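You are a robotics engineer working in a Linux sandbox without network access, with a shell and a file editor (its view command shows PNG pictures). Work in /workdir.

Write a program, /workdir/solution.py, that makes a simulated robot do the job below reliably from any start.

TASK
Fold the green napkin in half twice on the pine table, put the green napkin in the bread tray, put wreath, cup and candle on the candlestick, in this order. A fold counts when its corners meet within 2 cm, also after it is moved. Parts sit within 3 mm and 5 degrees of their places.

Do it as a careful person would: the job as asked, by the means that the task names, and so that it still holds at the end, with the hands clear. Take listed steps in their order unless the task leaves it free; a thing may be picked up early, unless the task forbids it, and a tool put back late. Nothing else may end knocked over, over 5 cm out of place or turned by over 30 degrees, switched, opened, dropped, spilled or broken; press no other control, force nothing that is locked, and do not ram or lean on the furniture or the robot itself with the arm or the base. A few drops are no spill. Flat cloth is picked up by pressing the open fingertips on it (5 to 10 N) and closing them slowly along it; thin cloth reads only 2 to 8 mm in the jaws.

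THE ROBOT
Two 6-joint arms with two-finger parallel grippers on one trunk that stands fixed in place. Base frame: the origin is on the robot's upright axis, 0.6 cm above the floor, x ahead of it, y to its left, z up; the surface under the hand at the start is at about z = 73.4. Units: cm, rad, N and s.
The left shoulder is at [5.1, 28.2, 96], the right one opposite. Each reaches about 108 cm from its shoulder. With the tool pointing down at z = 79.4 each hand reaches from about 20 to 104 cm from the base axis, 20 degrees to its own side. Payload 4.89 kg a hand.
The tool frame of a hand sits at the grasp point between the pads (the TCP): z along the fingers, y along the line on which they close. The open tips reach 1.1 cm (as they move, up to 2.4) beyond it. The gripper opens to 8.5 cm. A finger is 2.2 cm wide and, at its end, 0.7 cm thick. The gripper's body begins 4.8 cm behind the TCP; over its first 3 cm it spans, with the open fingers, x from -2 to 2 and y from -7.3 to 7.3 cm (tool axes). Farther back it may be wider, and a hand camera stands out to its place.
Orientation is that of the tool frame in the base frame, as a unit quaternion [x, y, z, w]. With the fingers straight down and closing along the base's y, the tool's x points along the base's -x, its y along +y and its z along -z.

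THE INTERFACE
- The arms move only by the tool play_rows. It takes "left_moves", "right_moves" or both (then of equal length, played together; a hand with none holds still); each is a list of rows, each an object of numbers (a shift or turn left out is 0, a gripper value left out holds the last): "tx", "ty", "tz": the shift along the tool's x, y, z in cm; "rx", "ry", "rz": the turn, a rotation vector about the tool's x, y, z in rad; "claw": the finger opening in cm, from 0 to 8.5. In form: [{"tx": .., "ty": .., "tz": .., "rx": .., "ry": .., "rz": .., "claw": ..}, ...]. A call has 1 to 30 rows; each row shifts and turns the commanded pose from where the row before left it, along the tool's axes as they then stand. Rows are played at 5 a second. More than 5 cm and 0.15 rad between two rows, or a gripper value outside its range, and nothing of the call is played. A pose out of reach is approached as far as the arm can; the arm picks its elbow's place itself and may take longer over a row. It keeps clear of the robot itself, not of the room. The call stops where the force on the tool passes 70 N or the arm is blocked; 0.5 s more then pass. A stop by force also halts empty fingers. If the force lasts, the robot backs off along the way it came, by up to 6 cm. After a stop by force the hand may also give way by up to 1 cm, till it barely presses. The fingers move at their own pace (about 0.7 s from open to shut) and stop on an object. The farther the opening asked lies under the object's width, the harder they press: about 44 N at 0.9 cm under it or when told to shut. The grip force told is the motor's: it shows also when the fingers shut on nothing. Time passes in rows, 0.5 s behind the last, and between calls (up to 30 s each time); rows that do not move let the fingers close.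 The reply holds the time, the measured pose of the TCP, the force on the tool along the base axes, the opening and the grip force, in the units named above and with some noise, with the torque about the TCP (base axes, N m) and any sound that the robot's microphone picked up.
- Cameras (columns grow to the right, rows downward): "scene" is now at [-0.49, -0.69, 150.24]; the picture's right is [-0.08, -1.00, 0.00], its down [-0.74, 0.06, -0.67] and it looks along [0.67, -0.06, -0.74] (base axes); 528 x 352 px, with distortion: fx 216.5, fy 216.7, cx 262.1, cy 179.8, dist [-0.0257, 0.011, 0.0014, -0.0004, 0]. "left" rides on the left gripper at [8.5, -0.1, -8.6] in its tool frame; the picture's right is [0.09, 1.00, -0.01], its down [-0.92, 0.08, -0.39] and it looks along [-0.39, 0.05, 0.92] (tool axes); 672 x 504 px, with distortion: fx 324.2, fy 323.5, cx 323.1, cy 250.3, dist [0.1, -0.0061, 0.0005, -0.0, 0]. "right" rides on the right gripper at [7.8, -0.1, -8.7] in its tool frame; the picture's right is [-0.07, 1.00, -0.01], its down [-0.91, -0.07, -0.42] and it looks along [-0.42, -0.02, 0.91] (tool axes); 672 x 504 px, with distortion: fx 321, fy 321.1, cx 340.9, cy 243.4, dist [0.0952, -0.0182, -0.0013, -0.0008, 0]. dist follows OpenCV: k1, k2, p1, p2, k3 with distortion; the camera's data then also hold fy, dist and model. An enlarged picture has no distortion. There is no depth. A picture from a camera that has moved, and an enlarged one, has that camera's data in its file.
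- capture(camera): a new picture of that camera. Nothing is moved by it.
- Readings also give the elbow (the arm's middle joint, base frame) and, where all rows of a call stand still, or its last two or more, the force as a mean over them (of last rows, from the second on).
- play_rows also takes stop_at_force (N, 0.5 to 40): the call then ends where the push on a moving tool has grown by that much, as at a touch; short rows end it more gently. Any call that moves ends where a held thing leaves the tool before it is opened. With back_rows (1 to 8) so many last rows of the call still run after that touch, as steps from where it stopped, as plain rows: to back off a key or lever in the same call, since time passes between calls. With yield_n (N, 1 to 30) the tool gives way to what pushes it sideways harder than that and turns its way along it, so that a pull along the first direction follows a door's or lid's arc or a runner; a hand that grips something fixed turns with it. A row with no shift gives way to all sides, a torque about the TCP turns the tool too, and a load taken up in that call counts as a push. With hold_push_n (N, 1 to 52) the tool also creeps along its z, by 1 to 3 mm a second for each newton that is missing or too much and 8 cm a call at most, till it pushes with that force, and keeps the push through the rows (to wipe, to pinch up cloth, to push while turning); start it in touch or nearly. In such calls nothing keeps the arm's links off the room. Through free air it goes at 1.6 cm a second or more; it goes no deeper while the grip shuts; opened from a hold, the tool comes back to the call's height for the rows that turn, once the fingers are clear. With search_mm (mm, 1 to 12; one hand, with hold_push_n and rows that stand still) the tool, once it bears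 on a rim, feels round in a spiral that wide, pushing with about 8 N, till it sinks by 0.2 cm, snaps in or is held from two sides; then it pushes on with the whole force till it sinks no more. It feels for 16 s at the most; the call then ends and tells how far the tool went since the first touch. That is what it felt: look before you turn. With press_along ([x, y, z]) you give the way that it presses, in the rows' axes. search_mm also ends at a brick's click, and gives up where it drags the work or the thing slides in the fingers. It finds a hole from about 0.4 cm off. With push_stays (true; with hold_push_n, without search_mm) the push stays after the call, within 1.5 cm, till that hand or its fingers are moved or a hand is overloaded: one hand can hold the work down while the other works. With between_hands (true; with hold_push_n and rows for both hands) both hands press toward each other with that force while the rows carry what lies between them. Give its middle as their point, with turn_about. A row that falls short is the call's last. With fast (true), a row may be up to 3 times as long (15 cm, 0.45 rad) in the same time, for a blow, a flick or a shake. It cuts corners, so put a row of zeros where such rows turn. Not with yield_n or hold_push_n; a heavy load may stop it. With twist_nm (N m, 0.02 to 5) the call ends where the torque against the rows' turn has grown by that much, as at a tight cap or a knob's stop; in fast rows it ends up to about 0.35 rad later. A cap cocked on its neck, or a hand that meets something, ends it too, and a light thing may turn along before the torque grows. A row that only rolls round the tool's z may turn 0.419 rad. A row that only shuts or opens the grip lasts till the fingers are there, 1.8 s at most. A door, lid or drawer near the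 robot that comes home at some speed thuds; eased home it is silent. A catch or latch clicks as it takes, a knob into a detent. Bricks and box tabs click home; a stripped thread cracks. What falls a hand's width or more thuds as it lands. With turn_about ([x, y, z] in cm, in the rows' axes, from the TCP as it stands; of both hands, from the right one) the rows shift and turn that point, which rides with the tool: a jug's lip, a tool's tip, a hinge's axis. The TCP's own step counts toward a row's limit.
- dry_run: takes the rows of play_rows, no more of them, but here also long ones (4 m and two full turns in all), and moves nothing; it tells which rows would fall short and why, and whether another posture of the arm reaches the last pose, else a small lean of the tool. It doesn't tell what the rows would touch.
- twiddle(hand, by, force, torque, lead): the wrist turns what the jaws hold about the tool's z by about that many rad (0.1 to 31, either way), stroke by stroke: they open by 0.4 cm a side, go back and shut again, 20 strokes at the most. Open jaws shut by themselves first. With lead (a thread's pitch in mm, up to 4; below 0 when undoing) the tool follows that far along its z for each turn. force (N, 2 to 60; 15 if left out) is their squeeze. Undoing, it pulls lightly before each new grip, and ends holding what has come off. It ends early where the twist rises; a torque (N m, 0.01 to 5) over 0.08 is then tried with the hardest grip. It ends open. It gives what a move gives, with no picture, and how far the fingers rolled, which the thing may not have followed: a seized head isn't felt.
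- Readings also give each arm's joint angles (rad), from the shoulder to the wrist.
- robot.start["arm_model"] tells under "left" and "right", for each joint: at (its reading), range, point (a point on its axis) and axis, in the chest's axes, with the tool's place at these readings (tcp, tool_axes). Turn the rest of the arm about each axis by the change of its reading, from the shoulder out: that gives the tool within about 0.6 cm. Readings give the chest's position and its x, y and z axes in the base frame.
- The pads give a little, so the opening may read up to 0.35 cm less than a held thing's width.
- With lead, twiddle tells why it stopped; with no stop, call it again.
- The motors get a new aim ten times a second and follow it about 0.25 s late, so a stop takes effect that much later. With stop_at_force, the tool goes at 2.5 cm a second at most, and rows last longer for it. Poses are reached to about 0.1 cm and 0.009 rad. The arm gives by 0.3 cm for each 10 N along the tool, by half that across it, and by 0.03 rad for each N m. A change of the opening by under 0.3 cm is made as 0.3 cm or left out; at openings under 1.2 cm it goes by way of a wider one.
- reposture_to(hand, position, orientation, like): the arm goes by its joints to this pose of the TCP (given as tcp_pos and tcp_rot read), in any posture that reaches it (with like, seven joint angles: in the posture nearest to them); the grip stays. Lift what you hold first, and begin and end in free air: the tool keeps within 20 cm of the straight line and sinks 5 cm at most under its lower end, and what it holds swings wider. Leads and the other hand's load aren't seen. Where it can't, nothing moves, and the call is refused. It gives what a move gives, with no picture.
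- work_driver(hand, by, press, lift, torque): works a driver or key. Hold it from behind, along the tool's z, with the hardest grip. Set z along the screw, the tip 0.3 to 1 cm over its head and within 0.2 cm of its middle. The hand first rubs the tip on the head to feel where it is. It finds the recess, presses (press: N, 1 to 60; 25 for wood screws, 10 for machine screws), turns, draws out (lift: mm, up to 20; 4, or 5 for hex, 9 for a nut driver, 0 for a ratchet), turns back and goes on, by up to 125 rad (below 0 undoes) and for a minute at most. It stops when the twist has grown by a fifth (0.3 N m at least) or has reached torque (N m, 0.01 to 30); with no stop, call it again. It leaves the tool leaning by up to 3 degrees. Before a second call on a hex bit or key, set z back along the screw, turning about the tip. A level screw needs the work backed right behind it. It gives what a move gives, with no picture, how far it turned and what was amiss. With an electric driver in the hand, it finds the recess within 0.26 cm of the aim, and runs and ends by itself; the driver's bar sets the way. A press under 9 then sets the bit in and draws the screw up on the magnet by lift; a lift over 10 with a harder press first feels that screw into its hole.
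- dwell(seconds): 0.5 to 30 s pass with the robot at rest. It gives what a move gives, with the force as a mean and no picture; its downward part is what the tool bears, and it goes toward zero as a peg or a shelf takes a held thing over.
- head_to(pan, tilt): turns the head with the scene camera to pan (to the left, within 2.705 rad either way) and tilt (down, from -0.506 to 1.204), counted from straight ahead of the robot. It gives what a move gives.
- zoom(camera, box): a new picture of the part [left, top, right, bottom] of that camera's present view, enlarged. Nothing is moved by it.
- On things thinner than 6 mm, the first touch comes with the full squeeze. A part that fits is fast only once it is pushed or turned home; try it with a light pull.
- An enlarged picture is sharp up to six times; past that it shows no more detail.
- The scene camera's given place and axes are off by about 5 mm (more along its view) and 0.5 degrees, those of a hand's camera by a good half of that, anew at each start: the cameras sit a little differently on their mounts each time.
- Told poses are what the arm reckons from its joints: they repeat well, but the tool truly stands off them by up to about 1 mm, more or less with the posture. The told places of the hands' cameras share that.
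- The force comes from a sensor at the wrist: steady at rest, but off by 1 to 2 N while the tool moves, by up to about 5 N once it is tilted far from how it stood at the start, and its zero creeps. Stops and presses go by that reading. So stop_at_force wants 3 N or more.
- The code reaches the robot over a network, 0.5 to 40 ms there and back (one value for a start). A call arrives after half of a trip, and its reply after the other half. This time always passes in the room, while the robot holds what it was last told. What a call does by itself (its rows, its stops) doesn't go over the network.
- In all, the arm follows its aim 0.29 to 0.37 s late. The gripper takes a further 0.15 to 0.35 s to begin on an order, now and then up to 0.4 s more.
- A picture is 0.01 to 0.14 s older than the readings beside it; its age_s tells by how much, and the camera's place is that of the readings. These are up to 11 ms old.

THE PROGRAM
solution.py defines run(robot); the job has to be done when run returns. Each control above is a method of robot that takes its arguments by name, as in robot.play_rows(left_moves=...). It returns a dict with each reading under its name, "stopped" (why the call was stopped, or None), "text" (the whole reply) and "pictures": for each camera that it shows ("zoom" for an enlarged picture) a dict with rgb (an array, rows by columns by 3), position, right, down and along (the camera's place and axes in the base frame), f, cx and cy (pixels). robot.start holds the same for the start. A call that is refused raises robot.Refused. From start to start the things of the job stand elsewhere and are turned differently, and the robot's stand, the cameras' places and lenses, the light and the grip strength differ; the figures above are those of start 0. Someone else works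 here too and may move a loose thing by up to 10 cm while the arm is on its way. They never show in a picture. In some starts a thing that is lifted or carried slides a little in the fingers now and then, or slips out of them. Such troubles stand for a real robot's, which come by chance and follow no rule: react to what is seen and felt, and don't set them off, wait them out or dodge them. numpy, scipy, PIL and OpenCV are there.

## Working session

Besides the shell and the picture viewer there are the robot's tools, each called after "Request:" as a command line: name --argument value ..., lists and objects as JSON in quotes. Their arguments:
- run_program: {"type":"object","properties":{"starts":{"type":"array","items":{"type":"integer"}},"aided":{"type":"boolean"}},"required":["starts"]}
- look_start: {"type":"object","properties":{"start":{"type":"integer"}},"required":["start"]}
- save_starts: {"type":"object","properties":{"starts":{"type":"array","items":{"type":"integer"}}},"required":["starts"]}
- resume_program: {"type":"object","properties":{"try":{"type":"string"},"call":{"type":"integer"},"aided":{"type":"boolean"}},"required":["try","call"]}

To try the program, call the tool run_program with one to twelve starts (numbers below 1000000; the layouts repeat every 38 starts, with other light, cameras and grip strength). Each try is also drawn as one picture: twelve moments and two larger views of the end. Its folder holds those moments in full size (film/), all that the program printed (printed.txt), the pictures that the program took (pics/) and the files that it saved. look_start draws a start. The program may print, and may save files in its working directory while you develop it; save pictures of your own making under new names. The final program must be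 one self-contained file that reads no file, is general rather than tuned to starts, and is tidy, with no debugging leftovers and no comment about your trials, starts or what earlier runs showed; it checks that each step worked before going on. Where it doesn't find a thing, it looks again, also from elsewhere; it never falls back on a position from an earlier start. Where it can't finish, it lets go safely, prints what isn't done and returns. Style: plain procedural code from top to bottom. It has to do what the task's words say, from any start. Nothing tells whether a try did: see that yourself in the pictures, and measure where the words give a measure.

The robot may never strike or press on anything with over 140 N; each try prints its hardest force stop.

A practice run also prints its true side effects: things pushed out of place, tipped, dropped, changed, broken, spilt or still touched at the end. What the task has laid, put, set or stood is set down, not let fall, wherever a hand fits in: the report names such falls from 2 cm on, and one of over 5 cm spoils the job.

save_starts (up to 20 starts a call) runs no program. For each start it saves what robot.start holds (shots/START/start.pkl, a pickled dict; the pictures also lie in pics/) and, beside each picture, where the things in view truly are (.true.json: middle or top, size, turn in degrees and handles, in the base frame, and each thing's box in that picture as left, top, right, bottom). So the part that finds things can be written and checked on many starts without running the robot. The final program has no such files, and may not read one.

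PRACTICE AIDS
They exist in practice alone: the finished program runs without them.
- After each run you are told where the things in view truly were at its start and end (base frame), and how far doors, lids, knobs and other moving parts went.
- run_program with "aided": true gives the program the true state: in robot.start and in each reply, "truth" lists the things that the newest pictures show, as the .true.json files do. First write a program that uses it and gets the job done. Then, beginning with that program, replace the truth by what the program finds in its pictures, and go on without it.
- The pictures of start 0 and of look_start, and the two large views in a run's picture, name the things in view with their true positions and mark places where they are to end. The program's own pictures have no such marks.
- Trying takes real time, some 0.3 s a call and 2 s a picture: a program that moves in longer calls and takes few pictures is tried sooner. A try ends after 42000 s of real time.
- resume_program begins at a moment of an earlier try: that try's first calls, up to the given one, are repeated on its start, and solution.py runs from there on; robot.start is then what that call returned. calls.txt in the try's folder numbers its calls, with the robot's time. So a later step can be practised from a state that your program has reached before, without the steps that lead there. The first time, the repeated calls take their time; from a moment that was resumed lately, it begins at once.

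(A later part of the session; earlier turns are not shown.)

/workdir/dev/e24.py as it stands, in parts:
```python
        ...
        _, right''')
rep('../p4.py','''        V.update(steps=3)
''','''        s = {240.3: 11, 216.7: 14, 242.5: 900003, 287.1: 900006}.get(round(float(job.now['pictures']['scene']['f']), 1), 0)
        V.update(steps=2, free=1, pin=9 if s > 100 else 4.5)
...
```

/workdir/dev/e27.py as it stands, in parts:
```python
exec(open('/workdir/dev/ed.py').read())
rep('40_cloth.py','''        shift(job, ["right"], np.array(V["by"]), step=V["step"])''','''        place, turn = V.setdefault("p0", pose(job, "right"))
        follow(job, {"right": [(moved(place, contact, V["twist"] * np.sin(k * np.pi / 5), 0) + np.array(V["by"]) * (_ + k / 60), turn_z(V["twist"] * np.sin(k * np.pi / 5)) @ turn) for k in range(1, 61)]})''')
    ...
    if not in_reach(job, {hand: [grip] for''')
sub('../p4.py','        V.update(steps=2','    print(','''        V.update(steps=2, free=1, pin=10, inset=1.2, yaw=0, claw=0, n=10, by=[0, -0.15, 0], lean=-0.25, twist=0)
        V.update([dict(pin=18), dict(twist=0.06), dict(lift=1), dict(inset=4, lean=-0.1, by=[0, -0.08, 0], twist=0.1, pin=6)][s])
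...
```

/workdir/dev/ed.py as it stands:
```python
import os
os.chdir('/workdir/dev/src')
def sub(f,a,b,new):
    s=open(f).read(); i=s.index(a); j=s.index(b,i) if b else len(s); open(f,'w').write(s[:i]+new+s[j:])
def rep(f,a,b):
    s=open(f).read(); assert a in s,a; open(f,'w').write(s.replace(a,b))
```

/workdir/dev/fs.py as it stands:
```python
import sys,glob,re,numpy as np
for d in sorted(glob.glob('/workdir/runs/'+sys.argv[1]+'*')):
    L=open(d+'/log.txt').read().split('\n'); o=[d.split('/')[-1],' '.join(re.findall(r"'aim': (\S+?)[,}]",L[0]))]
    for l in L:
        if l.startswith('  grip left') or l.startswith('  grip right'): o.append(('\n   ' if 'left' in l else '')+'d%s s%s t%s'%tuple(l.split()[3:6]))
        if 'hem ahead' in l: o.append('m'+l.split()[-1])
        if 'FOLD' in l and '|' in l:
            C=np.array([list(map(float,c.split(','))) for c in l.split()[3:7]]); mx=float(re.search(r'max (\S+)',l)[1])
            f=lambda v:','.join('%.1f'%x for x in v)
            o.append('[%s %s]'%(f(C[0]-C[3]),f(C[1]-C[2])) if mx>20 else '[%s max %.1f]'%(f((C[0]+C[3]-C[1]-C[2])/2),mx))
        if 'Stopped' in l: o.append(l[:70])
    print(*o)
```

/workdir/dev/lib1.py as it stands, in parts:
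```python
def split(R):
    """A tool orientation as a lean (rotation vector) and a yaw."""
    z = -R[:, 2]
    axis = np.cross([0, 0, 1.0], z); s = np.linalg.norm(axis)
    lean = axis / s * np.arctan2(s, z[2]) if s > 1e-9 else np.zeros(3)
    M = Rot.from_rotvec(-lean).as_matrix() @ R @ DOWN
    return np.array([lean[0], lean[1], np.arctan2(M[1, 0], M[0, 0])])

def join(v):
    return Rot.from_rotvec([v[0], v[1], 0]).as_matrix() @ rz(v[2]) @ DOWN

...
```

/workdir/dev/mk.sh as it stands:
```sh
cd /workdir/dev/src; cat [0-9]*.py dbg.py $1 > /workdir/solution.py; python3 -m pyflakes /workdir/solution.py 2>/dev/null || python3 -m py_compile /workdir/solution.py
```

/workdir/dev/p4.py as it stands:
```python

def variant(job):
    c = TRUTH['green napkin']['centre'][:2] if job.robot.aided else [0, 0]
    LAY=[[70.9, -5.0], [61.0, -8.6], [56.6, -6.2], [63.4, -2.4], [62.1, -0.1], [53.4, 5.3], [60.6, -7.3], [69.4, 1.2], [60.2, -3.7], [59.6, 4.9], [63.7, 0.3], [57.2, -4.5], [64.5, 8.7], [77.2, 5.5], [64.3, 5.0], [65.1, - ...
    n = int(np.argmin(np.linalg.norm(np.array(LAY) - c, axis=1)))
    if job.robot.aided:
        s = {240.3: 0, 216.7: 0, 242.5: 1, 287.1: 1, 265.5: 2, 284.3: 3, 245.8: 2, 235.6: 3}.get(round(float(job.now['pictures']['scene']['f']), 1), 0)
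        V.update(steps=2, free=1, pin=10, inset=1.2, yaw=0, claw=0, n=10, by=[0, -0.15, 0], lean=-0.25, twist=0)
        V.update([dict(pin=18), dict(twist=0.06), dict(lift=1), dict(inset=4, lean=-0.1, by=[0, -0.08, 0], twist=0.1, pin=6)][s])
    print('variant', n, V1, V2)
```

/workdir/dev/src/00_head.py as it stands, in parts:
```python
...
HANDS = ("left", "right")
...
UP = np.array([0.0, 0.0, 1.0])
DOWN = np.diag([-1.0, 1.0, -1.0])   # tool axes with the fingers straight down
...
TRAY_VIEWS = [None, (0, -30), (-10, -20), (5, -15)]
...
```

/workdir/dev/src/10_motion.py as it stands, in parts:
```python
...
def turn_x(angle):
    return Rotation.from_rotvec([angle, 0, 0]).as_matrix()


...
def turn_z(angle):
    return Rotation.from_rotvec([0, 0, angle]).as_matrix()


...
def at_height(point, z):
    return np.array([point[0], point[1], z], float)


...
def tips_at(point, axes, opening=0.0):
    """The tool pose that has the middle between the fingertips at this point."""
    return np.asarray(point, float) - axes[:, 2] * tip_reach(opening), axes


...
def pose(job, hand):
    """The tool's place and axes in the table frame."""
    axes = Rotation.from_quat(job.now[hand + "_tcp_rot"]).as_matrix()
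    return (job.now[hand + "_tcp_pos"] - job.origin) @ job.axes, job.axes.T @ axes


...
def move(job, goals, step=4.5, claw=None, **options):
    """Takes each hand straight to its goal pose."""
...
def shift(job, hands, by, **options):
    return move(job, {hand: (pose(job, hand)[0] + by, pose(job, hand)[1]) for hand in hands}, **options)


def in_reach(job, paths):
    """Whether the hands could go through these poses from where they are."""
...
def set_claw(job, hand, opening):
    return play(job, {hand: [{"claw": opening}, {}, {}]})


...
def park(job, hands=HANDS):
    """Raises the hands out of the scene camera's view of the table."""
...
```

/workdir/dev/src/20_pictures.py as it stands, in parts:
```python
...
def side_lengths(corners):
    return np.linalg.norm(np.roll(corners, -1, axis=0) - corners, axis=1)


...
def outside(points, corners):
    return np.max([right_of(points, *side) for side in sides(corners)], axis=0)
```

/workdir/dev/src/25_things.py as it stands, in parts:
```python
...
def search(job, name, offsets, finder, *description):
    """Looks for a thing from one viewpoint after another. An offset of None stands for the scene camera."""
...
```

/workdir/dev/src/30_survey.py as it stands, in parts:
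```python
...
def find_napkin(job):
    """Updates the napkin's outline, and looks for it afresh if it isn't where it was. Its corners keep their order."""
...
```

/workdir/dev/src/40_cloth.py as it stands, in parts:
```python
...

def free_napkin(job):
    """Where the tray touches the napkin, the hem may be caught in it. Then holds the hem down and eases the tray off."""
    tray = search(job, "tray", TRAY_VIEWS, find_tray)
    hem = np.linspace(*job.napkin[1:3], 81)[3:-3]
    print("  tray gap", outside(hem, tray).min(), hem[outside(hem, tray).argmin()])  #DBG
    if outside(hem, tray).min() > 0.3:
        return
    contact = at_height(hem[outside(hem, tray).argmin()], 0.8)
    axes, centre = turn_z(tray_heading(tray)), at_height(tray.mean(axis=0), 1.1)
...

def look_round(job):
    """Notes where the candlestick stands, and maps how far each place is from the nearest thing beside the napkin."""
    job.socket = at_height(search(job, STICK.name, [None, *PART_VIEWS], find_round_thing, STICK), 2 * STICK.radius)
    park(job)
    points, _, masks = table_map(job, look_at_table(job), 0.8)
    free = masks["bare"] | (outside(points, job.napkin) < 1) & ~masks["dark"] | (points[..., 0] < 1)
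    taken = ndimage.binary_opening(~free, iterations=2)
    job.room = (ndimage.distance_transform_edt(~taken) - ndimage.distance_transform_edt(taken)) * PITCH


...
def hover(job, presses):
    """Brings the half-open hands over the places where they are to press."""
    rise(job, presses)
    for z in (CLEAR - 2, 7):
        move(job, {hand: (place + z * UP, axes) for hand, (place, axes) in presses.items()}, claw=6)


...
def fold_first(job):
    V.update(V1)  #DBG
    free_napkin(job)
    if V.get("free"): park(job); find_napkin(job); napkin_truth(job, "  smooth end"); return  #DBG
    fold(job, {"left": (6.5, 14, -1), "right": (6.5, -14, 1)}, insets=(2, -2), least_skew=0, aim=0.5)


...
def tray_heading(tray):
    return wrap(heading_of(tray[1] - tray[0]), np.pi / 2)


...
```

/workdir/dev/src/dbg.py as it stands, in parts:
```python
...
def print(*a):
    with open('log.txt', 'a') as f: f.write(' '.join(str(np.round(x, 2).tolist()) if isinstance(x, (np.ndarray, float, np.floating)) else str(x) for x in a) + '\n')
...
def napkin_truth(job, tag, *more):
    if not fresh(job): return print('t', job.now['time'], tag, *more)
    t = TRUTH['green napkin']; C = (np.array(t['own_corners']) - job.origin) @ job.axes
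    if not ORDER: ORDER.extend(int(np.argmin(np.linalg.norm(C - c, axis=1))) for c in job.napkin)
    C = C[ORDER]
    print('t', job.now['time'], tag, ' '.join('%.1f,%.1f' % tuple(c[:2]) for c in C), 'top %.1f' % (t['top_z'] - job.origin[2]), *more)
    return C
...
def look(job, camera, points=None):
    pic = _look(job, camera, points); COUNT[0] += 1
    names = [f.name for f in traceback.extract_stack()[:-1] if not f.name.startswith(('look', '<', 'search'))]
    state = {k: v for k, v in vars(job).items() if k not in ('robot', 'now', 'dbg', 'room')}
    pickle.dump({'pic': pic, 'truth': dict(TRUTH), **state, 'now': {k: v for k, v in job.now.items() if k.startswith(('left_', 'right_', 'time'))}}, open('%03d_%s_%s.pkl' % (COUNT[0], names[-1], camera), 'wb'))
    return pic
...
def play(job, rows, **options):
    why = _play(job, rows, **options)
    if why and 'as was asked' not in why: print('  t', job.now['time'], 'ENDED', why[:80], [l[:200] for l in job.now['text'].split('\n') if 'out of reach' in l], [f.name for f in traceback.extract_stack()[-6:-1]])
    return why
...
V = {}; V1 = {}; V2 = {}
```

```bash
cd /workdir/dev; cat > e28.py <<'EOF'
exec(open('/workdir/dev/ed.py').read())
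sub('40_cloth.py','def free_napkin(','def look_round(','''def pin_hem(job, contact, axes):
    """Presses the left fingers on the cloth, as near to the tray as they come down beside its rim."""
    for inset in (1.2, 1.7, 2.2, 2.7, 4):
        move(job, {"left": tips_at(contact + [0, inset, 3.5], axes)}, step=1.2, claw=0)
        if not shift(job, ["left"], -2.8 * UP, step=0.3, stop_at_force=3):
            break
    play(job, {"left": [{}] * 4}, hold_push_n=18, push_stays=True, press_along=(-UP @ axes).tolist())
    print("  pin", inset, pose(job, "left")[0] + 2.46 * axes[:, 2] - contact)  #DBG


def free_napkin(job):
    """Where the tray touches the napkin, the hem may be caught in it. Then holds the hem down and eases the tray off."""
    tray = search(job, "tray", TRAY_VIEWS, find_tray)
    hem = np.linspace(*job.napkin[1:3], 81)[3:-3]
    print("  tray gap", outside(hem, tray).min(), hem[outside(hem, tray).argmin()])  #DBG
    if outside(hem, tray).min() > 0.3:
        return
    contact = at_height(hem[outside(hem, tray).argmin()], 0)
    axes, centre = turn_z(tray_heading(tray)), at_height(tray.mean(axis=0), 1.1)
    wall = np.sign((contact - centre) @ axes[:, 0]) * (side_lengths(tray)[0] / 2 - 1)
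    grips = {"left": tips_at(contact + [0, 1.2, 0], turn_x(-0.25) @ DOWN),
             "right": tips_at(centre + axes @ [wall, -3, 0], axes @ turn_z(np.pi / 2) @ DOWN)}
    if not in_reach(job, {hand: [grip] for hand, grip in grips.items()}):
        print("  ENDED no reach")  #DBG
        return
    hover(job, grips)
    unloaded = job.now["right_wrist_force"][1]
    move(job, {"right": grips["right"]}, step=1, stop_at_force=6)
    pin_hem(job, contact, grips["left"][1])
    set_claw(job, "right", 0)
    for pull in [0.5] + [0.15] * 15:   # slowly, since a hard pull leaves pleats in the cloth
        shift(job, ["right"], np.array([0, -pull, 0]), step=pull / 29.5)
        job.now = job.robot.dwell(seconds=6)
        napkin_truth(job, "  pull", job.now["left_wrist_force"], job.now["right_wrist_force"], unloaded)  #DBG
        if job.now["right_wrist_force"][1] < unloaded + 2.5:
            break
    look(job, "left")  #DBG
    shift(job, ["right"], np.array([0, -1, 0]), step=0.1)
    set_claw(job, "right", 4)
    shift(job, HANDS, 3 * UP, step=1)


''')
rep('40_cloth.py','''    if V.get("free"): park(job); find_napkin(job); napkin_truth(job, "  smooth end"); return  #DBG\n''','')
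sub('../p4.py','    if job.robot.aided:\n        s =',"    print('variant'","    V.update(steps=3)\n")
EOF
python3 e28.py; sh mk.sh ../p4.py; tail -5 p4.py | cut -c1-100
```

```text
    c = TRUTH['green napkin']['centre'][:2] if job.robot.aided else [0, 0]
    LAY=[[70.9, -5.0], [61.0, -8.6], [56.6, -6.2], [63.4, -2.4], [62.1, -0.1], [53.4, 5.3], [60.6, -
    n = int(np.argmin(np.linalg.norm(np.array(LAY) - c, axis=1)))
    V.update(steps=3)
    print('variant', n, V1, V2)
```

Request:
run_program --starts '[11,14,49,52,87,90,4,34]' --aided true

```text
start 11: the program ran to its end; ended at 266 s after 243 calls; force stops 0; side effects: none; picture: runs/040_start11/film.png
truly, at the start (base frame, cm): green napkin middle [57.2, -4.5, 73.6], its own corners [[37.5, 15.8, 73.6], [36.9, -24.2, 73.6], [76.7, -24.8, 74.1], [77.5, 15.2, 73.6]], 100% lying open; pine table top [68.6, -53.3, 73.6], turned -177.0 degrees; bread tray top [65.1, -40.2, 74.2], turned -77.0 degrees; brass candlestick middle [70.5, 27.7, 78.4], turned 99.0 degrees; leaf wreath middle [47.0, 27.6, 74.4], turned -167.0 degrees; drip cup middle [60.9, 24.7, 74.4], turned -110.0 degrees; red candle middle [35.4, 27.8, 75.0], turned -164.0 degrees; bread tray middle [65.1, -40.2, 74.9], turned -77.0 degrees; candle rest middle [35.3, 28.1, 74.1], turned -74.0 degrees; door lever middle [99.9, 60.2, 101.7], turned to -0.0 degrees (shut 0.0, open 40.0)
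truly, at the end (base frame, cm): green napkin middle [51.4, -24.0, 76.5], its own corners [[49.1, -21.2, 74.3], [52.9, -29.7, 74.0], [46.5, -29.4, 73.8], [50.1, -24.1, 75.1]], 18% lying open; pine table top [68.6, -53.3, 73.6], turned -177.0 degrees; bread tray top [64.4, -40.2, 74.2], turned -73.0 degrees; brass candlestick middle [70.5, 27.7, 78.4], turned 99.0 degrees; leaf wreath middle [47.0, 27.6, 74.4], turned -167.0 degrees; drip cup middle [60.9, 24.7, 74.4], turned -110.0 degrees; red candle middle [35.4, 27.8, 75.0], turned -164.0 degrees
truly, parts that move: door lever turns from 0 (shut) to 40 (open) degrees: -0 at the start, -0 to -0 on the way, -0 at the end

start 14: the program ran to its end; ended at 233 s after 172 calls; force stops 0; side effects: none; picture: runs/040_start14/film.png
truly, at the start (base frame, cm): green napkin middle [64.3, 5.0, 73.3], its own corners [[43.7, 24.3, 73.3], [45.0, -15.6, 73.3], [84.9, -14.4, 73.3], [83.6, 25.6, 73.3]], 100% lying open; pine table top [74.3, -44.5, 73.3], turned 179.0 degrees; bread tray top [69.8, -31.5, 73.8], turned -99.0 degrees; brass candlestick middle [89.1, 32.9, 77.9], turned -72.0 degrees; leaf wreath middle [59.5, 36.1, 74.0], turned -85.0 degrees; drip cup middle [74.2, 30.2, 74.0], turned -152.0 degrees; red candle middle [47.0, 39.5, 74.6], turned 87.0 degrees; candle rest middle [47.0, 39.8, 73.8], turned -93.0 degrees; bread tray middle [69.8, -31.5, 74.4], turned -99.0 degrees
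truly, at the end (base frame, cm): green napkin middle [62.6, 5.0, 73.6], its own corners [[71.8, 14.6, 73.3], [71.0, 14.0, 73.3], [71.0, 15.1, 73.3], [72.2, 14.7, 73.4]], 26% lying open; pine table top [74.3, -44.5, 73.3], turned 179.0 degrees; bread tray top [69.8, -32.7, 73.8], turned -98.0 degrees; brass candlestick middle [89.1, 32.9, 77.9], turned -72.0 degrees; leaf wreath middle [59.5, 36.1, 74.0], turned -85.0 degrees; drip cup middle [74.2, 30.2, 74.0], turned -152.0 degrees; red candle middle [47.0, 39.5, 74.6], turned 87.0 degrees

start 49: the program ran to its end; ended at 361 s after 351 calls; force stops 0; side effects: none; picture: runs/040_start49/film.png
truly, at the start (base frame, cm): green napkin middle [57.2, -4.5, 73.6], its own corners [[37.5, 15.8, 73.6], [36.9, -24.2, 73.6], [76.7, -24.8, 74.1], [77.5, 15.2, 73.6]], 100% lying open; pine table top [68.6, -53.3, 73.6], turned -177.0 degrees; bread tray top [65.1, -40.2, 74.2], turned -77.0 degrees; brass candlestick middle [70.5, 27.7, 78.4], turned 99.0 degrees; leaf wreath middle [47.0, 27.6, 74.4], turned -167.0 degrees; drip cup middle [60.9, 24.7, 74.4], turned -110.0 degrees; red candle middle [35.4, 27.8, 75.0], turned -164.0 degrees; candle rest middle [35.3, 28.1, 74.1], turned -74.0 degrees; bread tray middle [65.1, -40.2, 74.9], turned -77.0 degrees; door lever middle [99.9, 60.2, 101.7], turned to -0.0 degrees (shut 0.0, open 40.0)
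truly, at the end (base frame, cm): green napkin middle [49.8, 0.6, 74.2], its own corners [[57.6, 9.0, 73.9], [58.7, 8.6, 73.9], [60.9, 5.9, 73.6], [57.1, 8.1, 74.6]], 21% lying open; pine table top [68.6, -53.3, 73.6], turned -177.0 degrees; bread tray top [63.9, -39.1, 74.2], turned -68.0 degrees; brass candlestick middle [70.5, 27.7, 78.4], turned 99.0 degrees; leaf wreath middle [47.0, 27.6, 74.4], turned -167.0 degrees; drip cup middle [60.9, 24.7, 74.4], turned -110.0 degrees; red candle middle [35.4, 27.8, 75.0], turned -164.0 degrees
truly, parts that move: door lever turns from 0 (shut) to 40 (open) degrees: -0 at the start, -0 to -0 on the way, -0 at the end

start 52: the program ran to its end; ended at 228 s after 172 calls; force stops 0; side effects: none; picture: runs/040_start52/film.png
truly, at the start (base frame, cm): green napkin middle [64.3, 5.0, 73.3], its own corners [[43.7, 24.3, 73.3], [45.0, -15.6, 73.3], [84.9, -14.4, 73.3], [83.6, 25.6, 73.3]], 100% lying open; pine table top [74.3, -44.5, 73.3], turned 179.0 degrees; bread tray top [69.8, -31.5, 73.8], turned -99.0 degrees; brass candlestick middle [89.1, 32.9, 77.9], turned -72.0 degrees; leaf wreath middle [59.5, 36.1, 74.0], turned -85.0 degrees; drip cup middle [74.2, 30.2, 74.0], turned -152.0 degrees; red candle middle [47.0, 39.5, 74.6], turned 87.0 degrees; candle rest middle [47.0, 39.8, 73.8], turned -93.0 degrees; bread tray middle [69.8, -31.5, 74.4], turned -99.0 degrees
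truly, at the end (base frame, cm): green napkin middle [62.8, 5.2, 73.6], its own corners [[72.5, 14.3, 73.3], [70.8, 14.1, 73.3], [71.1, 15.5, 73.3], [71.8, 14.8, 73.3]], 26% lying open; pine table top [74.3, -44.5, 73.3], turned 179.0 degrees; bread tray top [69.5, -33.1, 73.8], turned -99.0 degrees; brass candlestick middle [89.1, 32.9, 77.9], turned -72.0 degrees; leaf wreath middle [59.5, 36.1, 74.0], turned -85.0 degrees; drip cup middle [74.2, 30.2, 74.0], turned -152.0 degrees; red candle middle [47.0, 39.5, 74.6], turned 87.0 degrees

start 87: the program ran to its end; ended at 455 s after 349 calls; force stops 0; side effects: none; picture: runs/040_start87/film.png
truly, at the start (base frame, cm): green napkin middle [57.2, -4.5, 73.6], its own corners [[37.5, 15.8, 73.6], [36.9, -24.2, 73.6], [76.7, -24.8, 74.1], [77.5, 15.2, 73.6]], 100% lying open; pine table top [68.6, -53.3, 73.6], turned -177.0 degrees; bread tray top [65.1, -40.2, 74.2], turned -77.0 degrees; brass candlestick middle [70.5, 27.7, 78.4], turned 99.0 degrees; leaf wreath middle [47.0, 27.6, 74.4], turned -167.0 degrees; drip cup middle [60.9, 24.7, 74.4], turned -110.0 degrees; red candle middle [35.4, 27.8, 75.0], turned -164.0 degrees; candle rest middle [35.3, 28.1, 74.1], turned -74.0 degrees; bread tray middle [65.1, -40.2, 74.9], turned -77.0 degrees
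truly, at the end (base frame, cm): green napkin middle [52.4, -1.8, 74.2], its own corners [[59.8, 6.5, 73.8], [60.5, 8.3, 73.6], [60.4, 7.1, 73.6], [59.3, 5.4, 75.1]], 22% lying open; pine table top [68.6, -53.3, 73.6], turned -177.0 degrees; bread tray top [63.6, -39.8, 74.2], turned -70.0 degrees; brass candlestick middle [70.5, 27.7, 78.4], turned 99.0 degrees; leaf wreath middle [47.0, 27.6, 74.4], turned -167.0 degrees; drip cup middle [60.9, 24.7, 74.4], turned -110.0 degrees; red candle middle [35.4, 27.8, 75.0], turned -164.0 degrees

start 90: the program ran to its end; ended at 237 s after 179 calls; force stops 0; side effects: none; picture: runs/040_start90/film.png
truly, at the start (base frame, cm): green napkin middle [64.3, 5.0, 73.3], its own corners [[43.7, 24.3, 73.3], [45.0, -15.6, 73.3], [84.9, -14.4, 73.3], [83.6, 25.6, 73.3]], 100% lying open; pine table top [74.3, -44.5, 73.3], turned 179.0 degrees; bread tray top [69.8, -31.5, 73.8], turned -99.0 degrees; brass candlestick middle [89.1, 32.9, 77.9], turned -72.0 degrees; leaf wreath middle [59.5, 36.1, 74.0], turned -85.0 degrees; drip cup middle [74.2, 30.2, 74.0], turned -152.0 degrees; red candle middle [47.0, 39.5, 74.6], turned 87.0 degrees; candle rest middle [47.0, 39.8, 73.8], turned -93.0 degrees; bread tray middle [69.8, -31.5, 74.4], turned -99.0 degrees
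truly, at the end (base frame, cm): green napkin middle [62.2, 7.3, 73.8], its own corners [[70.2, 17.5, 73.4], [70.3, 17.9, 73.3], [70.0, 17.6, 73.3], [70.5, 14.9, 73.4]], 24% lying open; pine table top [74.3, -44.5, 73.3], turned 179.0 degrees; bread tray top [69.4, -33.2, 73.8], turned -100.0 degrees; brass candlestick middle [89.1, 32.9, 77.9], turned -72.0 degrees; leaf wreath middle [59.5, 36.1, 74.0], turned -85.0 degrees; drip cup middle [74.2, 30.2, 74.0], turned -152.0 degrees; red candle middle [47.0, 39.5, 74.6], turned 87.0 degrees

start 4: the program ran to its end; ended at 171 s after 157 calls; force stops 0; side effects: none; picture: runs/040_start4/film.png
truly, at the start (base frame, cm): green napkin middle [62.1, -0.1, 73.4], its own corners [[42.8, 20.6, 73.4], [41.4, -19.4, 73.4], [81.4, -20.8, 73.4], [82.8, 19.2, 73.4]], 100% lying open; pine table top [72.6, -49.8, 73.4], turned -178.0 degrees; bread tray top [61.0, -36.7, 74.0], turned -81.0 degrees; brass candlestick middle [83.7, 31.3, 78.3], turned 24.0 degrees; leaf wreath middle [59.7, 28.1, 74.2], turned 120.0 degrees; drip cup middle [70.2, 39.7, 74.2], turned -25.0 degrees; red candle middle [45.4, 30.3, 74.8], turned 101.0 degrees; candle rest middle [45.3, 30.7, 73.9], turned -79.0 degrees; bread tray middle [61.0, -36.7, 74.7], turned -81.0 degrees
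truly, at the end (base frame, cm): green napkin middle [57.6, 0.5, 73.7], its own corners [[66.4, 10.0, 73.5], [65.9, 9.8, 73.5], [66.2, 10.5, 73.4], [66.6, 10.3, 73.5]], 26% lying open; pine table top [72.6, -49.8, 73.4], turned -178.0 degrees; bread tray top [61.3, -38.1, 74.0], turned -82.0 degrees; brass candlestick middle [83.7, 31.3, 78.3], turned 24.0 degrees; leaf wreath middle [59.7, 28.1, 74.2], turned 120.0 degrees; drip cup middle [70.2, 39.7, 74.2], turned -25.0 degrees; red candle middle [45.4, 30.3, 74.8], turned 101.0 degrees

start 34: the program ran to its end; ended at 194 s after 187 calls; force stops 0; side effects: none; picture: runs/040_start34/film.png
truly, at the start (base frame, cm): green napkin middle [71.6, 2.3, 73.2], its own corners [[50.6, 21.2, 73.2], [52.7, -18.8, 73.2], [92.6, -16.6, 73.2], [90.5, 23.3, 73.2]], 100% lying open; pine table top [83.5, -47.1, 73.2], turned -178.0 degrees; bread tray top [64.2, -33.2, 73.8], turned -84.0 degrees; brass candlestick middle [88.2, 31.1, 77.9], turned 137.0 degrees; leaf wreath middle [63.1, 30.9, 73.9], turned 87.0 degrees; drip cup middle [73.8, 31.1, 73.9], turned -84.0 degrees; red candle middle [50.3, 31.2, 74.5], turned 46.0 degrees; candle rest middle [50.3, 31.5, 73.7], turned -89.0 degrees; bread tray middle [64.2, -33.2, 74.4], turned -84.0 degrees
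truly, at the end (base frame, cm): green napkin middle [67.2, 2.2, 73.5], its own corners [[76.5, 11.8, 73.2], [74.3, 11.8, 73.2], [74.6, 12.8, 73.2], [76.1, 12.4, 73.3]], 26% lying open; pine table top [83.5, -47.1, 73.2], turned -178.0 degrees; bread tray top [64.0, -34.9, 73.8], turned -83.0 degrees; brass candlestick middle [88.2, 31.1, 77.9], turned 137.0 degrees; leaf wreath middle [63.1, 30.9, 73.9], turned 87.0 degrees; drip cup middle [73.8, 31.1, 73.9], turned -84.0 degrees; red candle middle [50.3, 31.2, 74.5], turned 46.0 degrees; candle rest middle [50.3, 31.5, 73.7], turned -89.0 degrees
```

```bash
cd /workdir/dev; python3 fs.py 040; for s in 11 14 34 90; do echo == $s; grep -E "pull|gap|pin|ENDED|lost" ../runs/040_start$s/log.txt | cut -c1-150; done; grep -E "FOLD|laid|lifted|closed|edge" ../runs/040_start34/log.txt | cut -c1-170
```

```text
040_start11  
   d2.13 s0.1 t-0.7 d2.26 s0.3 t-0.7 m-2.53 m-3.27 m-2.65 m0.0 m-2.67 m0.0 [1.8,-0.3,0.0 2.3,1.8,0.2] [1.8,-0.3,0.0 2.3,1.8,0.2] 
   d1.61 s-0.15 t-0.7 d2.63 s-0.15 t-0.7 m0.67 m0.15 [-2.2,1.0,1.6 max 4.4] [0.3,6.9,0.8 max 9.3]
040_start14  
   d2.16 s0.1 t-0.7 d1.77 s0.0 t-0.7 m-0.08 m0.41 [0.0,-0.4,0.0 -0.6,0.3,0.0] [0.0,-0.4,0.0 -0.6,0.3,0.0] 
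   d1.9 s-0.15 t-0.7 d2.13 s-0.15 t-0.6 m-0.98 m-0.92 [1.0,0.0,0.1 max 1.4] [1.0,0.1,0.1 max 1.4]
040_start34  
   d2.03 s0.0 t-0.3 d1.93 s0.0 t-0.4 m0.93 m0.41 [-0.3,-0.2,0.6 -0.7,0.7,0.0] [-0.3,-0.1,0.0 -0.7,0.7,0.0] 
   d2.03 s-0.15 t-0.5 d2.25 s-0.15 t-0.3 m1.17 m2.24 m-0.97 m0.1 [1.8,-0.2,0.1 max 2.1] [1.8,-0.2,0.1 max 2.2]
040_start4  
   d1.9 s0.0 t-0.7 d1.83 s0.1 t-0.7 m0.79 m0.58 [-0.4,-0.3,0.4 -0.5,0.6,0.1] [-0.3,-0.3,0.1 -0.5,0.6,0.1] 
   d2.11 s-0.15 t-0.7 d2.28 s-0.15 t-0.7 m-0.65 m-0.44 [0.5,0.0,0.1 max 0.9] [0.5,0.0,0.1 max 0.9]
040_start49  
   d2.82 s0.1 t-0.7 d1.94 s0.4 t-0.7 
   d2.87 s0.2 t-0.7 d1.43 s0.3 t-0.7 m-0.72 m-2.54 m-1.7 m-2.62 m-2.2 m-2.55 [0.3,-0.5,0.7 3.9,3.7,0.1] [0.3,-0.5,0.7 3.9,3.7,0.1] 
   d1.47 s-0.15 t-0.7 d2.85 s-0.15 t-0.7 m1.39 m-0.5 [-2.4,1.4,0.6 max 4.5] [-2.4,1.4,0.5 max 4.5]
040_start52  
   d2.21 s0.1 t-0.7 d1.77 s0.0 t-0.7 m0.56 m0.82 [-1.6,0.3,0.1 -0.5,1.3,1.1] [-1.5,0.3,0.1 -0.5,1.2,0.4] 
   d2.02 s-0.15 t-0.7 d2.04 s-0.15 t-0.6 m-0.69 m-0.36 [1.2,-0.2,0.1 max 1.9] [1.2,-0.2,0.0 max 1.8]
040_start87  
   d2.3 s0.1 t-0.7 d2.6 s0.3 t-0.7 
   d2.97 s0.2 t-0.7 d1.36 s0.2 t-0.7 m-1.66 m-1.34 m-2.78 m0.0 m-2.88 m-2.04 [1.0,-0.3,0.6 1.0,-0.3,0.1] [1.0,-0.3,0.7 1.0,-0.3,0.2] 
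   d1.84 s-0.15 t-0.7 d2.6 s-0.15 t-0.7 m1.24 m0.22 [-1.0,-1.8,0.9 max 3.5] [-1.0,-1.7,0.8 max 3.5]
040_start90  
   d1.46 s0.1 t-0.7 d1.61 s0.0 t-0.7 m-1.61 m-0.72 [2.1,-1.0,0.0 0.7,-0.1,0.8] [2.1,-1.0,0.0 0.7,-0.1,0.0] 
   d2.31 s-0.15 t-0.7 d1.79 s-0.15 t-0.6 m0.31 m0.32 [0.3,-1.5,0.1 max 3.0] [0.2,-1.5,0.1 max 3.0]
== 11
  tray gap -0.98 [43.49, -28.95, 0.1]
  pin 1.7 [0.06, 1.63, 0.13]
t 69.0   pull 8.0,12.5 6.3,-27.4 44.7,-29.2 47.9,10.6 top 1.2 [-0.8, -0.4, 18.4] [-1.6, 3.6, 0.1] -0.2
t 82.2   pull 8.0,12.6 6.3,-27.3 44.7,-29.1 47.9,10.6 top 1.2 [-1.0, -0.3, 18.4] [-1.1, 2.9, 0.1] -0.2
t 95.4   pull 8.0,12.6 6.3,-27.3 44.7,-29.1 47.9,10.6 top 1.2 [-1.1, -0.2, 18.1] [-1.2, 2.2, -0.1] -0.2
  lost [23, 3, 0, 3]
== 14
  tray gap -0.24 [17.76, -14.45, 0.1]
  pin 1.7 [0.1, 1.66, 0.15]
t 70.4   pull 3.6,24.8 5.4,-15.2 43.9,-14.4 43.6,25.6 top 1.3 [-1.6, 0.1, 17.8] [0.6, 5.4, 2.4] 0.1
t 83.7   pull 3.6,24.8 5.4,-15.2 43.9,-14.4 43.6,25.6 top 1.3 [-1.5, 0.1, 18.1] [0.6, 4.8, 2.4] 0.1
t 96.9   pull 3.6,24.8 5.4,-15.2 43.9,-14.4 43.6,25.6 top 1.3 [-1.2, 0.3, 17.8] [0.4, 4.3, 2.3] 0.1
t 110.2   pull 3.6,24.8 5.4,-15.2 44.0,-14.4 43.6,25.6 top 1.3 [-1.5, 0.1, 18.1] [0.4, 3.7, 2.3] 0.1
t 123.5   pull 3.6,24.8 5.4,-15.2 44.0,-14.4 43.6,25.6 top 1.3 [-1.4, 0.7, 18.4] [-0.2, 1.9, 2.9] 0.1
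  t 224.2 ENDED out of reach ['right hand out of reach, approached as far as the arm can: row 1 (row 1: joint 3 at its end (1 is at the shoulder); sho
== 34
  tray gap 0.29 [29.3, -20.2, 0.1]
  pin 1.2 [0.14, 1.07, 0.18]
t 67.3   pull 4.7,19.3 5.5,-20.8 45.4,-20.0 44.6,20.0 top 0.1 [-3.5, 1.2, 17.2] [-1.9, 1.6, 2.5] 0.1
== 90
  tray gap -0.77 [18.25, -14.28, 0.1]
  pin 1.7 [-0.01, 1.66, 0.15]
t 69.9   pull 3.6,24.9 5.6,-15.1 44.1,-14.2 43.6,25.8 top 1.3 [-4.1, 0.7, 17.9] [0.4, 4.1, 0.2] -0.8
t 83.1   pull 3.6,24.9 5.6,-15.1 44.1,-14.2 43.6,25.8 top 1.3 [-4.0, 0.9, 18.1] [0.4, 3.7, -0.1] -0.8
t 96.3   pull 3.6,24.9 5.6,-15.1 44.1,-14.2 43.6,25.8 top 1.3 [-3.8, 1.1, 18.0] [0.3, 3.5, 0.1] -0.8
t 109.6   pull 3.6,24.9 5.6,-15.1 44.1,-14.2 43.6,25.8 top 1.3 [-3.8, 0.8, 18.2] [0.7, 2.6, 0.2] -0.8
t 122.8   pull 3.5,24.9 5.6,-15.1 44.2,-14.1 43.6,25.9 top 1.3 [-4.1, 1.3, 18.3] [-0.2, 0.3, 0.2] -0.8
  t 226.0 ENDED out of reach ['right hand out of reach, approached as far as the arm can: row 10 (row 10: joint 3 at its end (1 is at the shoulder); s
  t 227.5 ENDED out of reach ['right hand out of reach, approached as far as the arm can: row 1 (row 1: joint 3 at its end (1 is at the shoulder); sho
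t 88.8 at edge -2.1,20.0 -1.8,-19.9 38.1,-19.8 37.9,20.2 top 0.3 1
t 101.0 ~closed -1.1,19.4 -0.6,-19.3 38.2,-19.8 37.8,20.3 top 2.2 0.15 0.15
t 104.0 ~lifted -0.7,19.4 -0.4,-19.3 29.5,-19.9 29.1,20.1 top 17.9 [[29.4, -19.9], [29.2, 20.1]] [30, 53, 69, 52]
t 112.1 ~laid 30.7,19.6 31.0,-19.3 32.7,-19.9 33.0,20.0 top 3.2
t 114.9 FOLD 32.7,19.8,0.7 31.9,-19.3,0.1 32.6,-20.0,0.1 33.0,20.0,0.1 | pairs 0.7 0.9 max 40.01 top 0.7
t 125.1 FOLD 32.7,19.9,0.1 31.9,-19.3,0.1 32.6,-20.0,0.1 33.0,20.0,0.1 | pairs 0.4 0.9 max 40.01 top 0.6 [0.06, -0.14, -0.14, -0.12]
t 140.3 at edge -1.7,10.5 37.4,9.7 38.0,10.4 -1.9,10.9 top 0.6 1
t 154.9 ~closed -0.9,10.4 36.8,9.8 37.3,10.6 -1.0,10.7 top 2.9 0.15 0.15
t 157.9 ~lifted -0.5,10.4 28.0,10.1 28.5,11.0 -0.6,10.7 top 18.4 [[28.7, -9.0], [28.5, 11.0]] [35, 66, 89, 68]
t 165.7 ~laid 30.2,10.5 31.7,10.7 32.0,11.6 30.3,10.8 top 3.9
t 173.2 ~lifted -0.5,10.4 26.1,9.1 26.7,9.9 -0.6,10.7 top 18.6 [[26.7, -10.1], [26.6, 9.9]] [20, 66, 86, 76]
t 180.7 ~laid 28.3,9.5 28.0,9.2 28.3,10.1 28.4,9.7 top 3.9
t 183.6 FOLD 30.1,9.0,0.1 28.0,9.1,0.1 28.3,10.1,0.1 29.9,9.7,0.3 | pairs 0.7 1.0 max 2.15 top 2.2
t 193.9 FOLD 30.2,9.0,0.1 28.0,9.1,0.1 28.4,10.1,0.1 29.9,9.7,0.2 | pairs 0.7 1.0 max 2.20 top 1.9 [0.31, -0.29, 0.03, -0.05]
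```

```bash
cd /workdir/dev; for r in 024 025 026 027 028 029 030 031 032; do python3 fs.py $r 2>/dev/null | sed -E 's/\] \[[^]]*\]$/]/; s/\[[^]]*\] \[/[/' ; done | grep -v "^[0-9_a-z]* *$" | cut -c1-130 | tail -64
```

```text
   d1.9 s0.1 t-0.6 d1.99 s0.0 t-0.2 m0.46 m0.47 [-0.3,-0.6,0.0 -0.4,0.6,0.4] 
   d2.05 s-0.15 t-0.6 d2.21 s-0.15 t-0.1 m0.87 m2.34 
   d2.16 s-0.15 t-0.6 d2.31 s-0.15 t-0.2 
   d2.55 s-0.15 t-0.6 d1.79 s-0.15 t-0.2 m0.65 m2.74 Stopped because the napkin's corners do not meet. Not done: the second
   d1.91 s0.0 t-0.7 d1.65 s0.4 t-0.7 m0.26 m0.23 [-0.9,-0.2,0.0 -0.4,0.8,0.3] 
   d1.89 s-0.15 t-0.7 d2.23 s-0.15 t-0.7 m0.17 m0.1 [0.2,-0.3,0.1 max 1.0]
   d2.18 s0.0 t-0.7 d1.9 s0.3 t-0.7 m4.17 Stopped because the napkin could not be brought to the table's edge. N
   d1.94 s0.0 t-0.4 d2.07 s0.0 t-0.6 m0.11 m-0.28 [-0.2,-0.6,0.7 -0.5,1.0,0.0] 
   d2.1 s-0.15 t-0.4 d2.23 s-0.15 t-0.5 m-1.13 m-0.27 [-0.3,-0.5,0.6 max 1.2]
   d2.39 s0.1 t-0.7 d2.15 s0.0 t-0.6 
   d2.73 s0.2 t-0.7 d1.85 s0.0 t-0.6 m-1.94 m-1.69 [5.9,-1.3,3.2 1.6,-0.7,0.0] Stopped because the napkin could not be brought to 
   d1.95 s0.3 t-0.7 d1.97 s0.0 t-0.7 m-0.5 m-0.22 [-0.1,-0.4,0.0 -0.5,0.6,0.0] 
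   d1.8 s-0.15 t-0.7 d2.03 s-0.15 t-0.7 m-0.5 m-0.01 [-0.2,-0.7,0.8 max 1.8]
   d1.94 s0.0 t-0.5 d2.16 s0.0 t-0.7 m0.38 m0.23 [-0.9,-0.2,0.6 0.1,1.1,0.0] 
   d1.92 s-0.15 t-0.4 d2.03 s-0.15 t-0.7 m-0.52 m-1.12 [0.0,-0.0,0.4 max 1.2]
   d1.59 s0.1 t-0.6 d1.95 s0.0 t-0.2 m0.1 m-0.36 [-0.5,-0.4,0.8 -0.6,0.5,0.0] 
   d2.01 s-0.15 t-0.6 d2.17 s-0.15 t-0.1 m-0.86 m-0.82 [-0.1,0.6,0.6 max 1.2]
   d1.8 s0.0 t-0.3 d2.08 s0.0 t-0.7 Stopped because the napkin could not be brought to the table's edge. N
   d2.06 s0.0 t-0.5 d2.15 s0.0 t-0.5 m0.64 m0.45 [-1.2,-0.6,1.4 -0.7,0.8,0.0] 
   d1.86 s-0.15 t-0.4 d2.02 s-0.15 t-0.4 m-3.05 m-1.96 m-0.81 m-0.11 [0.1,0.4,0.3 max 1.1]
   d2.24 s0.1 t-0.7 d1.75 s0.3 t-0.7 m2.74 m2.66 m-0.63 m-0.71 [-0.3,-0.5,0.0 -0.4,0.5,0.0] 
   d2.16 s-0.15 t-0.7 d2.22 s-0.15 t-0.7 m-2.2 m-2.48 m-2.8 m-3.02 m-2.17 m-2.48 [0.0,1.3,1.2 max 2.2]
030_start1 -1.2 -1.6 
   d1.94 s0.0 t-0.7 d1.68 s0.4 t-0.7 m-0.47 m-0.42 [-0.7,-0.5,0.3 -0.5,0.6,0.1] 
   d2.2 s-0.15 t-0.7 d2.3 s-0.15 t-0.7 m0.81 m0.8 [-1.8,-0.3,0.8 max 2.4]
030_start11 -1.2 -0.8 
   d1.8 s0.1 t-0.7 d2.75 s0.3 t-0.7 
   d2.9 s0.1 t-0.6 d1.12 s0.3 t-0.7 
   d2.48 s0.1 t-0.6 d1.55 s0.2 t-0.7 [-35.4,0.7,1.3 -27.1,1.1,-0.3] Stopped because the napkin's corners do not meet. Not done: th
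030_start12 -0.6 0.6 
   d1.97 s0.2 t-0.7 d2.08 s0.0 t-0.6 m-0.35 m0.26 [-0.3,-0.4,0.0 -0.6,1.2,0.0] 
   d2.01 s-0.15 t-0.6 d2.09 s-0.15 t-0.5 m-0.99 m-1.29 [1.1,-0.3,1.5 max 2.3]
030_start15 0.6 -1.6 
   d2.03 s0.0 t-0.7 d2.19 s0.0 t-0.7 m-0.1 m-0.78 [-0.5,-0.3,0.6 -0.3,0.7,0.1] 
   d2.22 s-0.15 t-0.7 d2.18 s-0.15 t-0.7 m-0.47 m0.67 [-1.0,-0.7,0.2 max 1.6]
030_start17 1.2 -0.8 
   d2.12 s0.0 t-0.6 d1.71 s0.0 t-0.7 m-0.27 m-0.47 [-0.1,-0.5,0.0 -0.2,0.4,0.0] 
   d2.23 s-0.15 t-0.6 d2.36 s-0.15 t-0.7 m-0.46 m-0.18 [-0.9,0.2,0.1 max 1.2]
030_start2 -0.6 -0.8 
   d1.9 s0.0 t-0.6 d2.18 s0.3 t-0.7 m0.93 m0.46 [-1.4,0.1,0.0 0.0,1.3,0.0] 
   d1.91 s-0.15 t-0.7 d1.98 s-0.15 t-0.7 m1.12 m0.38 [-0.6,-0.4,0.2 max 1.4]
030_start20 -1.2 0.6 
   d1.64 s0.4 t-0.7 d1.99 s0.0 t-0.7 m-0.39 m0.39 [-0.1,-0.6,0.0 -0.3,0.5,0.0] 
   d1.92 s0.05 t-0.7 d2.21 s-0.15 t-0.7 m-1.59 m-1.61 [1.0,-0.2,0.8 max 1.7]
030_start24 -0.6 -1.6 
   d1.76 s0.2 t-0.7 d2.06 s0.1 t-0.7 m-0.17 m-0.3 [-0.5,-0.3,0.3 -0.6,0.6,0.0] 
   d1.99 s-0.15 t-0.7 d2.18 s-0.15 t-0.7 m0.47 m0.96 [-1.6,-0.0,0.2 max 2.0]
030_start25 0.6 -0.8 
   d1.77 s0.2 t-0.7 d1.58 s0.0 t-0.7 m-0.62 m-0.14 [-0.3,-0.5,0.4 -0.6,0.4,0.0] 
   d1.85 s-0.15 t-0.7 d2.21 s-0.15 t-0.7 m-0.35 m0.32 [-1.0,-0.1,0.1 max 1.3]
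030_start27 1.2 0.6 
   d1.68 s0.0 t-0.7 d1.96 s0.2 t-0.7 m-0.41 m-0.58 [-0.1,-0.4,0.0 -0.3,0.6,0.0] 
   d2.03 s-0.15 t-0.7 d2.23 s-0.15 t-0.7 m-3.45 m-3.01 [2.3,0.3,0.1 max 2.7]
030_start6 0.6 0.6 
   d2.0 s0.0 t-0.7 d1.8 s0.3 t-0.7 m0.03 m-0.67 [-0.4,-0.5,0.2 -0.4,0.5,0.1] 
   d1.92 s-0.15 t-0.7 d1.95 s-0.15 t-0.7 m-0.54 m-1.76 [0.2,-0.0,0.2 max 0.6]
030_start9 1.2 -1.6 
   d1.74 s0.3 t-0.7 d2.04 s0.0 t-0.7 m-0.74 m-0.56 [-0.2,-0.5,0.1 -0.7,0.5,0.1] 
   d2.02 s-0.05 t-0.7 d2.29 s-0.15 t-0.7 m0.31 m-0.95 [-0.6,0.6,0.1 max 1.0]
031_start11  Stopped because give rows for one hand, or as many for the one as for 
031_start14  Stopped because give rows for one hand, or as many for the one as for 
   d2.06 s0.1 t-0.7 d2.22 s0.3 t-0.7 
   d1.65 s0.2 t-0.7 d2.11 s0.2 t-0.7 m-2.04 m-3.0 m-2.2 m-2.95 m-2.21 m-2.9 [2.1,-0.4,0.0 2.0,0.8,0.9]
   d2.88 s0.1 t-0.7 d1.45 s0.0 t-0.7 m-2.07 m-0.18 [2.2,-0.7,0.5 0.4,0.2,0.0]
```

```bash
cd /workdir/dev; cat > fs2.py <<'EOF'
import sys,glob,re,numpy as np
for r in sys.argv[1:]:
  for d in sorted(glob.glob('/workdir/runs/'+r+'*')):
    o=[]
    for l in open(d+'/log.txt'):
        if 'FOLD' in l and '|' in l and l.strip().endswith(']'):
            C=np.array([list(map(float,c.split(','))) for c in l.split()[3:7]]); mx=float(re.search(r'max (\S+)',l)[1])
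            f=lambda v:','.join('%.1f'%x for x in v)
            o.append(('[%s %s]'%(f((C[0]-C[3])[:1]),f((C[1]-C[2])[:1])) if mx>20 else '[%s max %.1f]'%(f((C[0]+C[3]-C[1]-C[2])/2),mx))+' '+l[l.index('top'):].strip()[:7 if mx>20 else 50])
    print(d.split('/')[-1],*o)
EOF
python3 fs2.py 030 034 040; ls ../runs/040_start34 | tail -12
```

```text
030_start1 [-0.7 -0.5] top 0.8 [-1.7,-0.2,0.2 max 2.3] top 2.4 [0.1, -0.06, 0.01, -0.06]
030_start11 [-35.4 -27.1] top 3.1
030_start12 [-0.3 -0.6] top 0.9 [1.3,-0.0,0.2 max 1.9] top 2.3 [0.19, -0.24, 0.08, -0.98]
030_start15 [-0.5 -0.3] top 0.6 [-1.0,-0.7,0.2 max 1.6] top 2.7 [-0.56, -0.24, -0.71, -0.2]
030_start17 [-0.1 -0.2] top 0.4 [-0.9,0.2,0.1 max 1.2] top 1.4 [0.13, -0.04, 0.26, -0.17]
030_start2 [-1.4 0.0] top 1.5 [-0.6,-0.4,0.1 max 1.4] top 2.1 [-0.01, -0.36, 0.47, -0.02]
030_start20 [-0.1 -0.3] top 0.7 [1.0,-0.1,0.0 max 1.5] top 2.5 [-0.02, 0.08, 0.01, -0.33]
030_start24 [-0.5 -0.6] top 1.0 [-1.6,-0.0,0.2 max 2.0] top 2.6 [0.16, 0.06, -0.05, 0.02]
030_start25 [-0.3 -0.6] top 0.8 [-1.0,-0.1,0.1 max 1.3] top 1.6 [0.16, 0.01, -0.08, -0.13]
030_start27 [-0.1 -0.3] top 1.4 [2.3,0.3,0.1 max 2.7] top 1.5 [0.28, 0.72, 0.03, 0.36]
030_start6 [-0.4 -0.4] top 0.9 [0.3,0.1,0.2 max 0.6] top 1.7 [0.03, -0.43, 0.1, -0.14]
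030_start9 [-0.2 -0.7] top 0.4 [-0.6,0.5,0.1 max 1.0] top 1.5 [0.18, -0.12, 0.19, -0.13]
034_start11 [-0.2 2.1] top 1.0 [0.0,0.5,0.1 max 2.2] top 1.7 [0.1, -0.13, 0.07, 0.11]
034_start14
034_start15 [-0.5 -0.2] top 0.5 [-0.0,-0.4,0.2 max 0.8] top 2.3 [-1.23, -0.82, -0.33, -0.42]
034_start32 [-0.3 -0.3] top 0.7 [-0.1,0.0,0.2 max 0.6] top 2.4 [0.17, -0.36, 0.12, -0.42]
034_start900003 [-0.4 2.0] top 1.0 [-0.5,0.1,0.1 max 2.6] top 2.2 [-0.03, 0.09, -0.26, 0.17]
034_start900006 [2.6 1.3] top 2.2 [0.0,-1.4,0.1 max 2.4] top 2.5 [1.02, -0.3, 1.42, -1.45]
040_start11 [1.8 2.3] top 2.3 [0.3,6.9,0.8 max 9.3] top 8.4 [1.68, -2.08, -3.18, -0.99]
040_start14 [0.0 -0.6] top 2.1 [1.0,0.1,0.1 max 1.4] top 1.9 [0.31, -0.16, 0.12, -0.43]
040_start34 [-0.3 -0.7] top 0.6 [1.8,-0.2,0.1 max 2.2] top 1.9 [0.31, -0.29, 0.03, -0.05]
040_start4 [-0.3 -0.5] top 0.7 [0.5,0.0,0.1 max 0.9] top 2.4 [0.17, -0.06, -0.0, -0.99]
040_start49 [0.3 3.9] top 2.7 [-2.4,1.4,0.5 max 4.5] top 3.8 [0.95, -1.35, -0.07, 0.82]
040_start52 [-1.5 -0.5] top 2.1 [1.2,-0.2,0.0 max 1.8] top 2.3 [0.05, -0.43, 0.22, -0.32]
040_start87 [1.0 1.0] top 2.3 [-1.0,-1.7,0.8 max 3.5] top 4.3 [0.89, -0.51, -0.85, -0.29]
040_start90 [2.1 0.7] top 1.4 [0.2,-1.5,0.1 max 3.0] top 4.0 [-1.87, -0.14, 0.71, -1.34]
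058_hem_misses_left.pkl
059_hem_misses_right.pkl
060_track_outline_scene.pkl
061_track_outline_left.pkl
062_track_outline_right.pkl
calls.txt
film
film.png
log.txt
pics
printed.txt
solution.py
```

```bash
cd /workdir/dev; cat m3.py; ls ../runs/040_start34/pics | tail -8; ls ../runs/040_start34/film
```

```text
import sys,pickle,cv2,numpy as np,glob,os
W=int(sys.argv[1]); H=W*3//4; ims=[]
for f in [f for n in sys.argv[2:] for f in sorted(glob.glob('/workdir/runs/'+n+'.pkl'))]:
    im=pickle.load(open(f,'rb'))['pic']['rgb']; k=min(W/im.shape[1],H/im.shape[0]); im=cv2.resize(im,None,fx=k,fy=k,interpolation=cv2.INTER_AREA); o=np.zeros((H,W,3),np.uint8); o[:im.shape[0],:im.shape[1]]=im[:H,:W]
    cv2.putText(o,f[14:-4].replace('_start','/'),(5,15),0,0.45,(255,255,0),1); ims.append(o)
per=min(len(ims),max(1,2000//W))
while len(ims)%per: ims.append(ims[0]*0)
cv2.imwrite('/workdir/dev/v.png',np.vstack([np.hstack(ims[i:i+per]) for i in range(0,len(ims),per)])[:,:,::-1])
202_scene.json
202_scene.png
203_zoom.json
203_zoom.png
204_left.json
204_left.png
205_right.json
205_right.png
00_0s.png
01_14s.png
02_37s.png
03_61s.png
04_78s.png
05_89s.png
06_104s.png
07_121s.png
08_126s.png
09_149s.png
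10_181s.png
11_194s.png
```

```bash
cd /workdir/dev; python3 m3.py 600 '040_start34/060*' '040_start34/058*' '040_start34/053*' '040_start4/05[5-9]*track*scene' '040_start14/05[5-9]*track*scene'; ls ../runs/040_start34 | grep misses
```

```text
034_hem_misses_left.pkl
035_hem_misses_right.pkl
053_hem_misses_left.pkl
054_hem_misses_right.pkl
058_hem_misses_left.pkl
059_hem_misses_right.pkl
```

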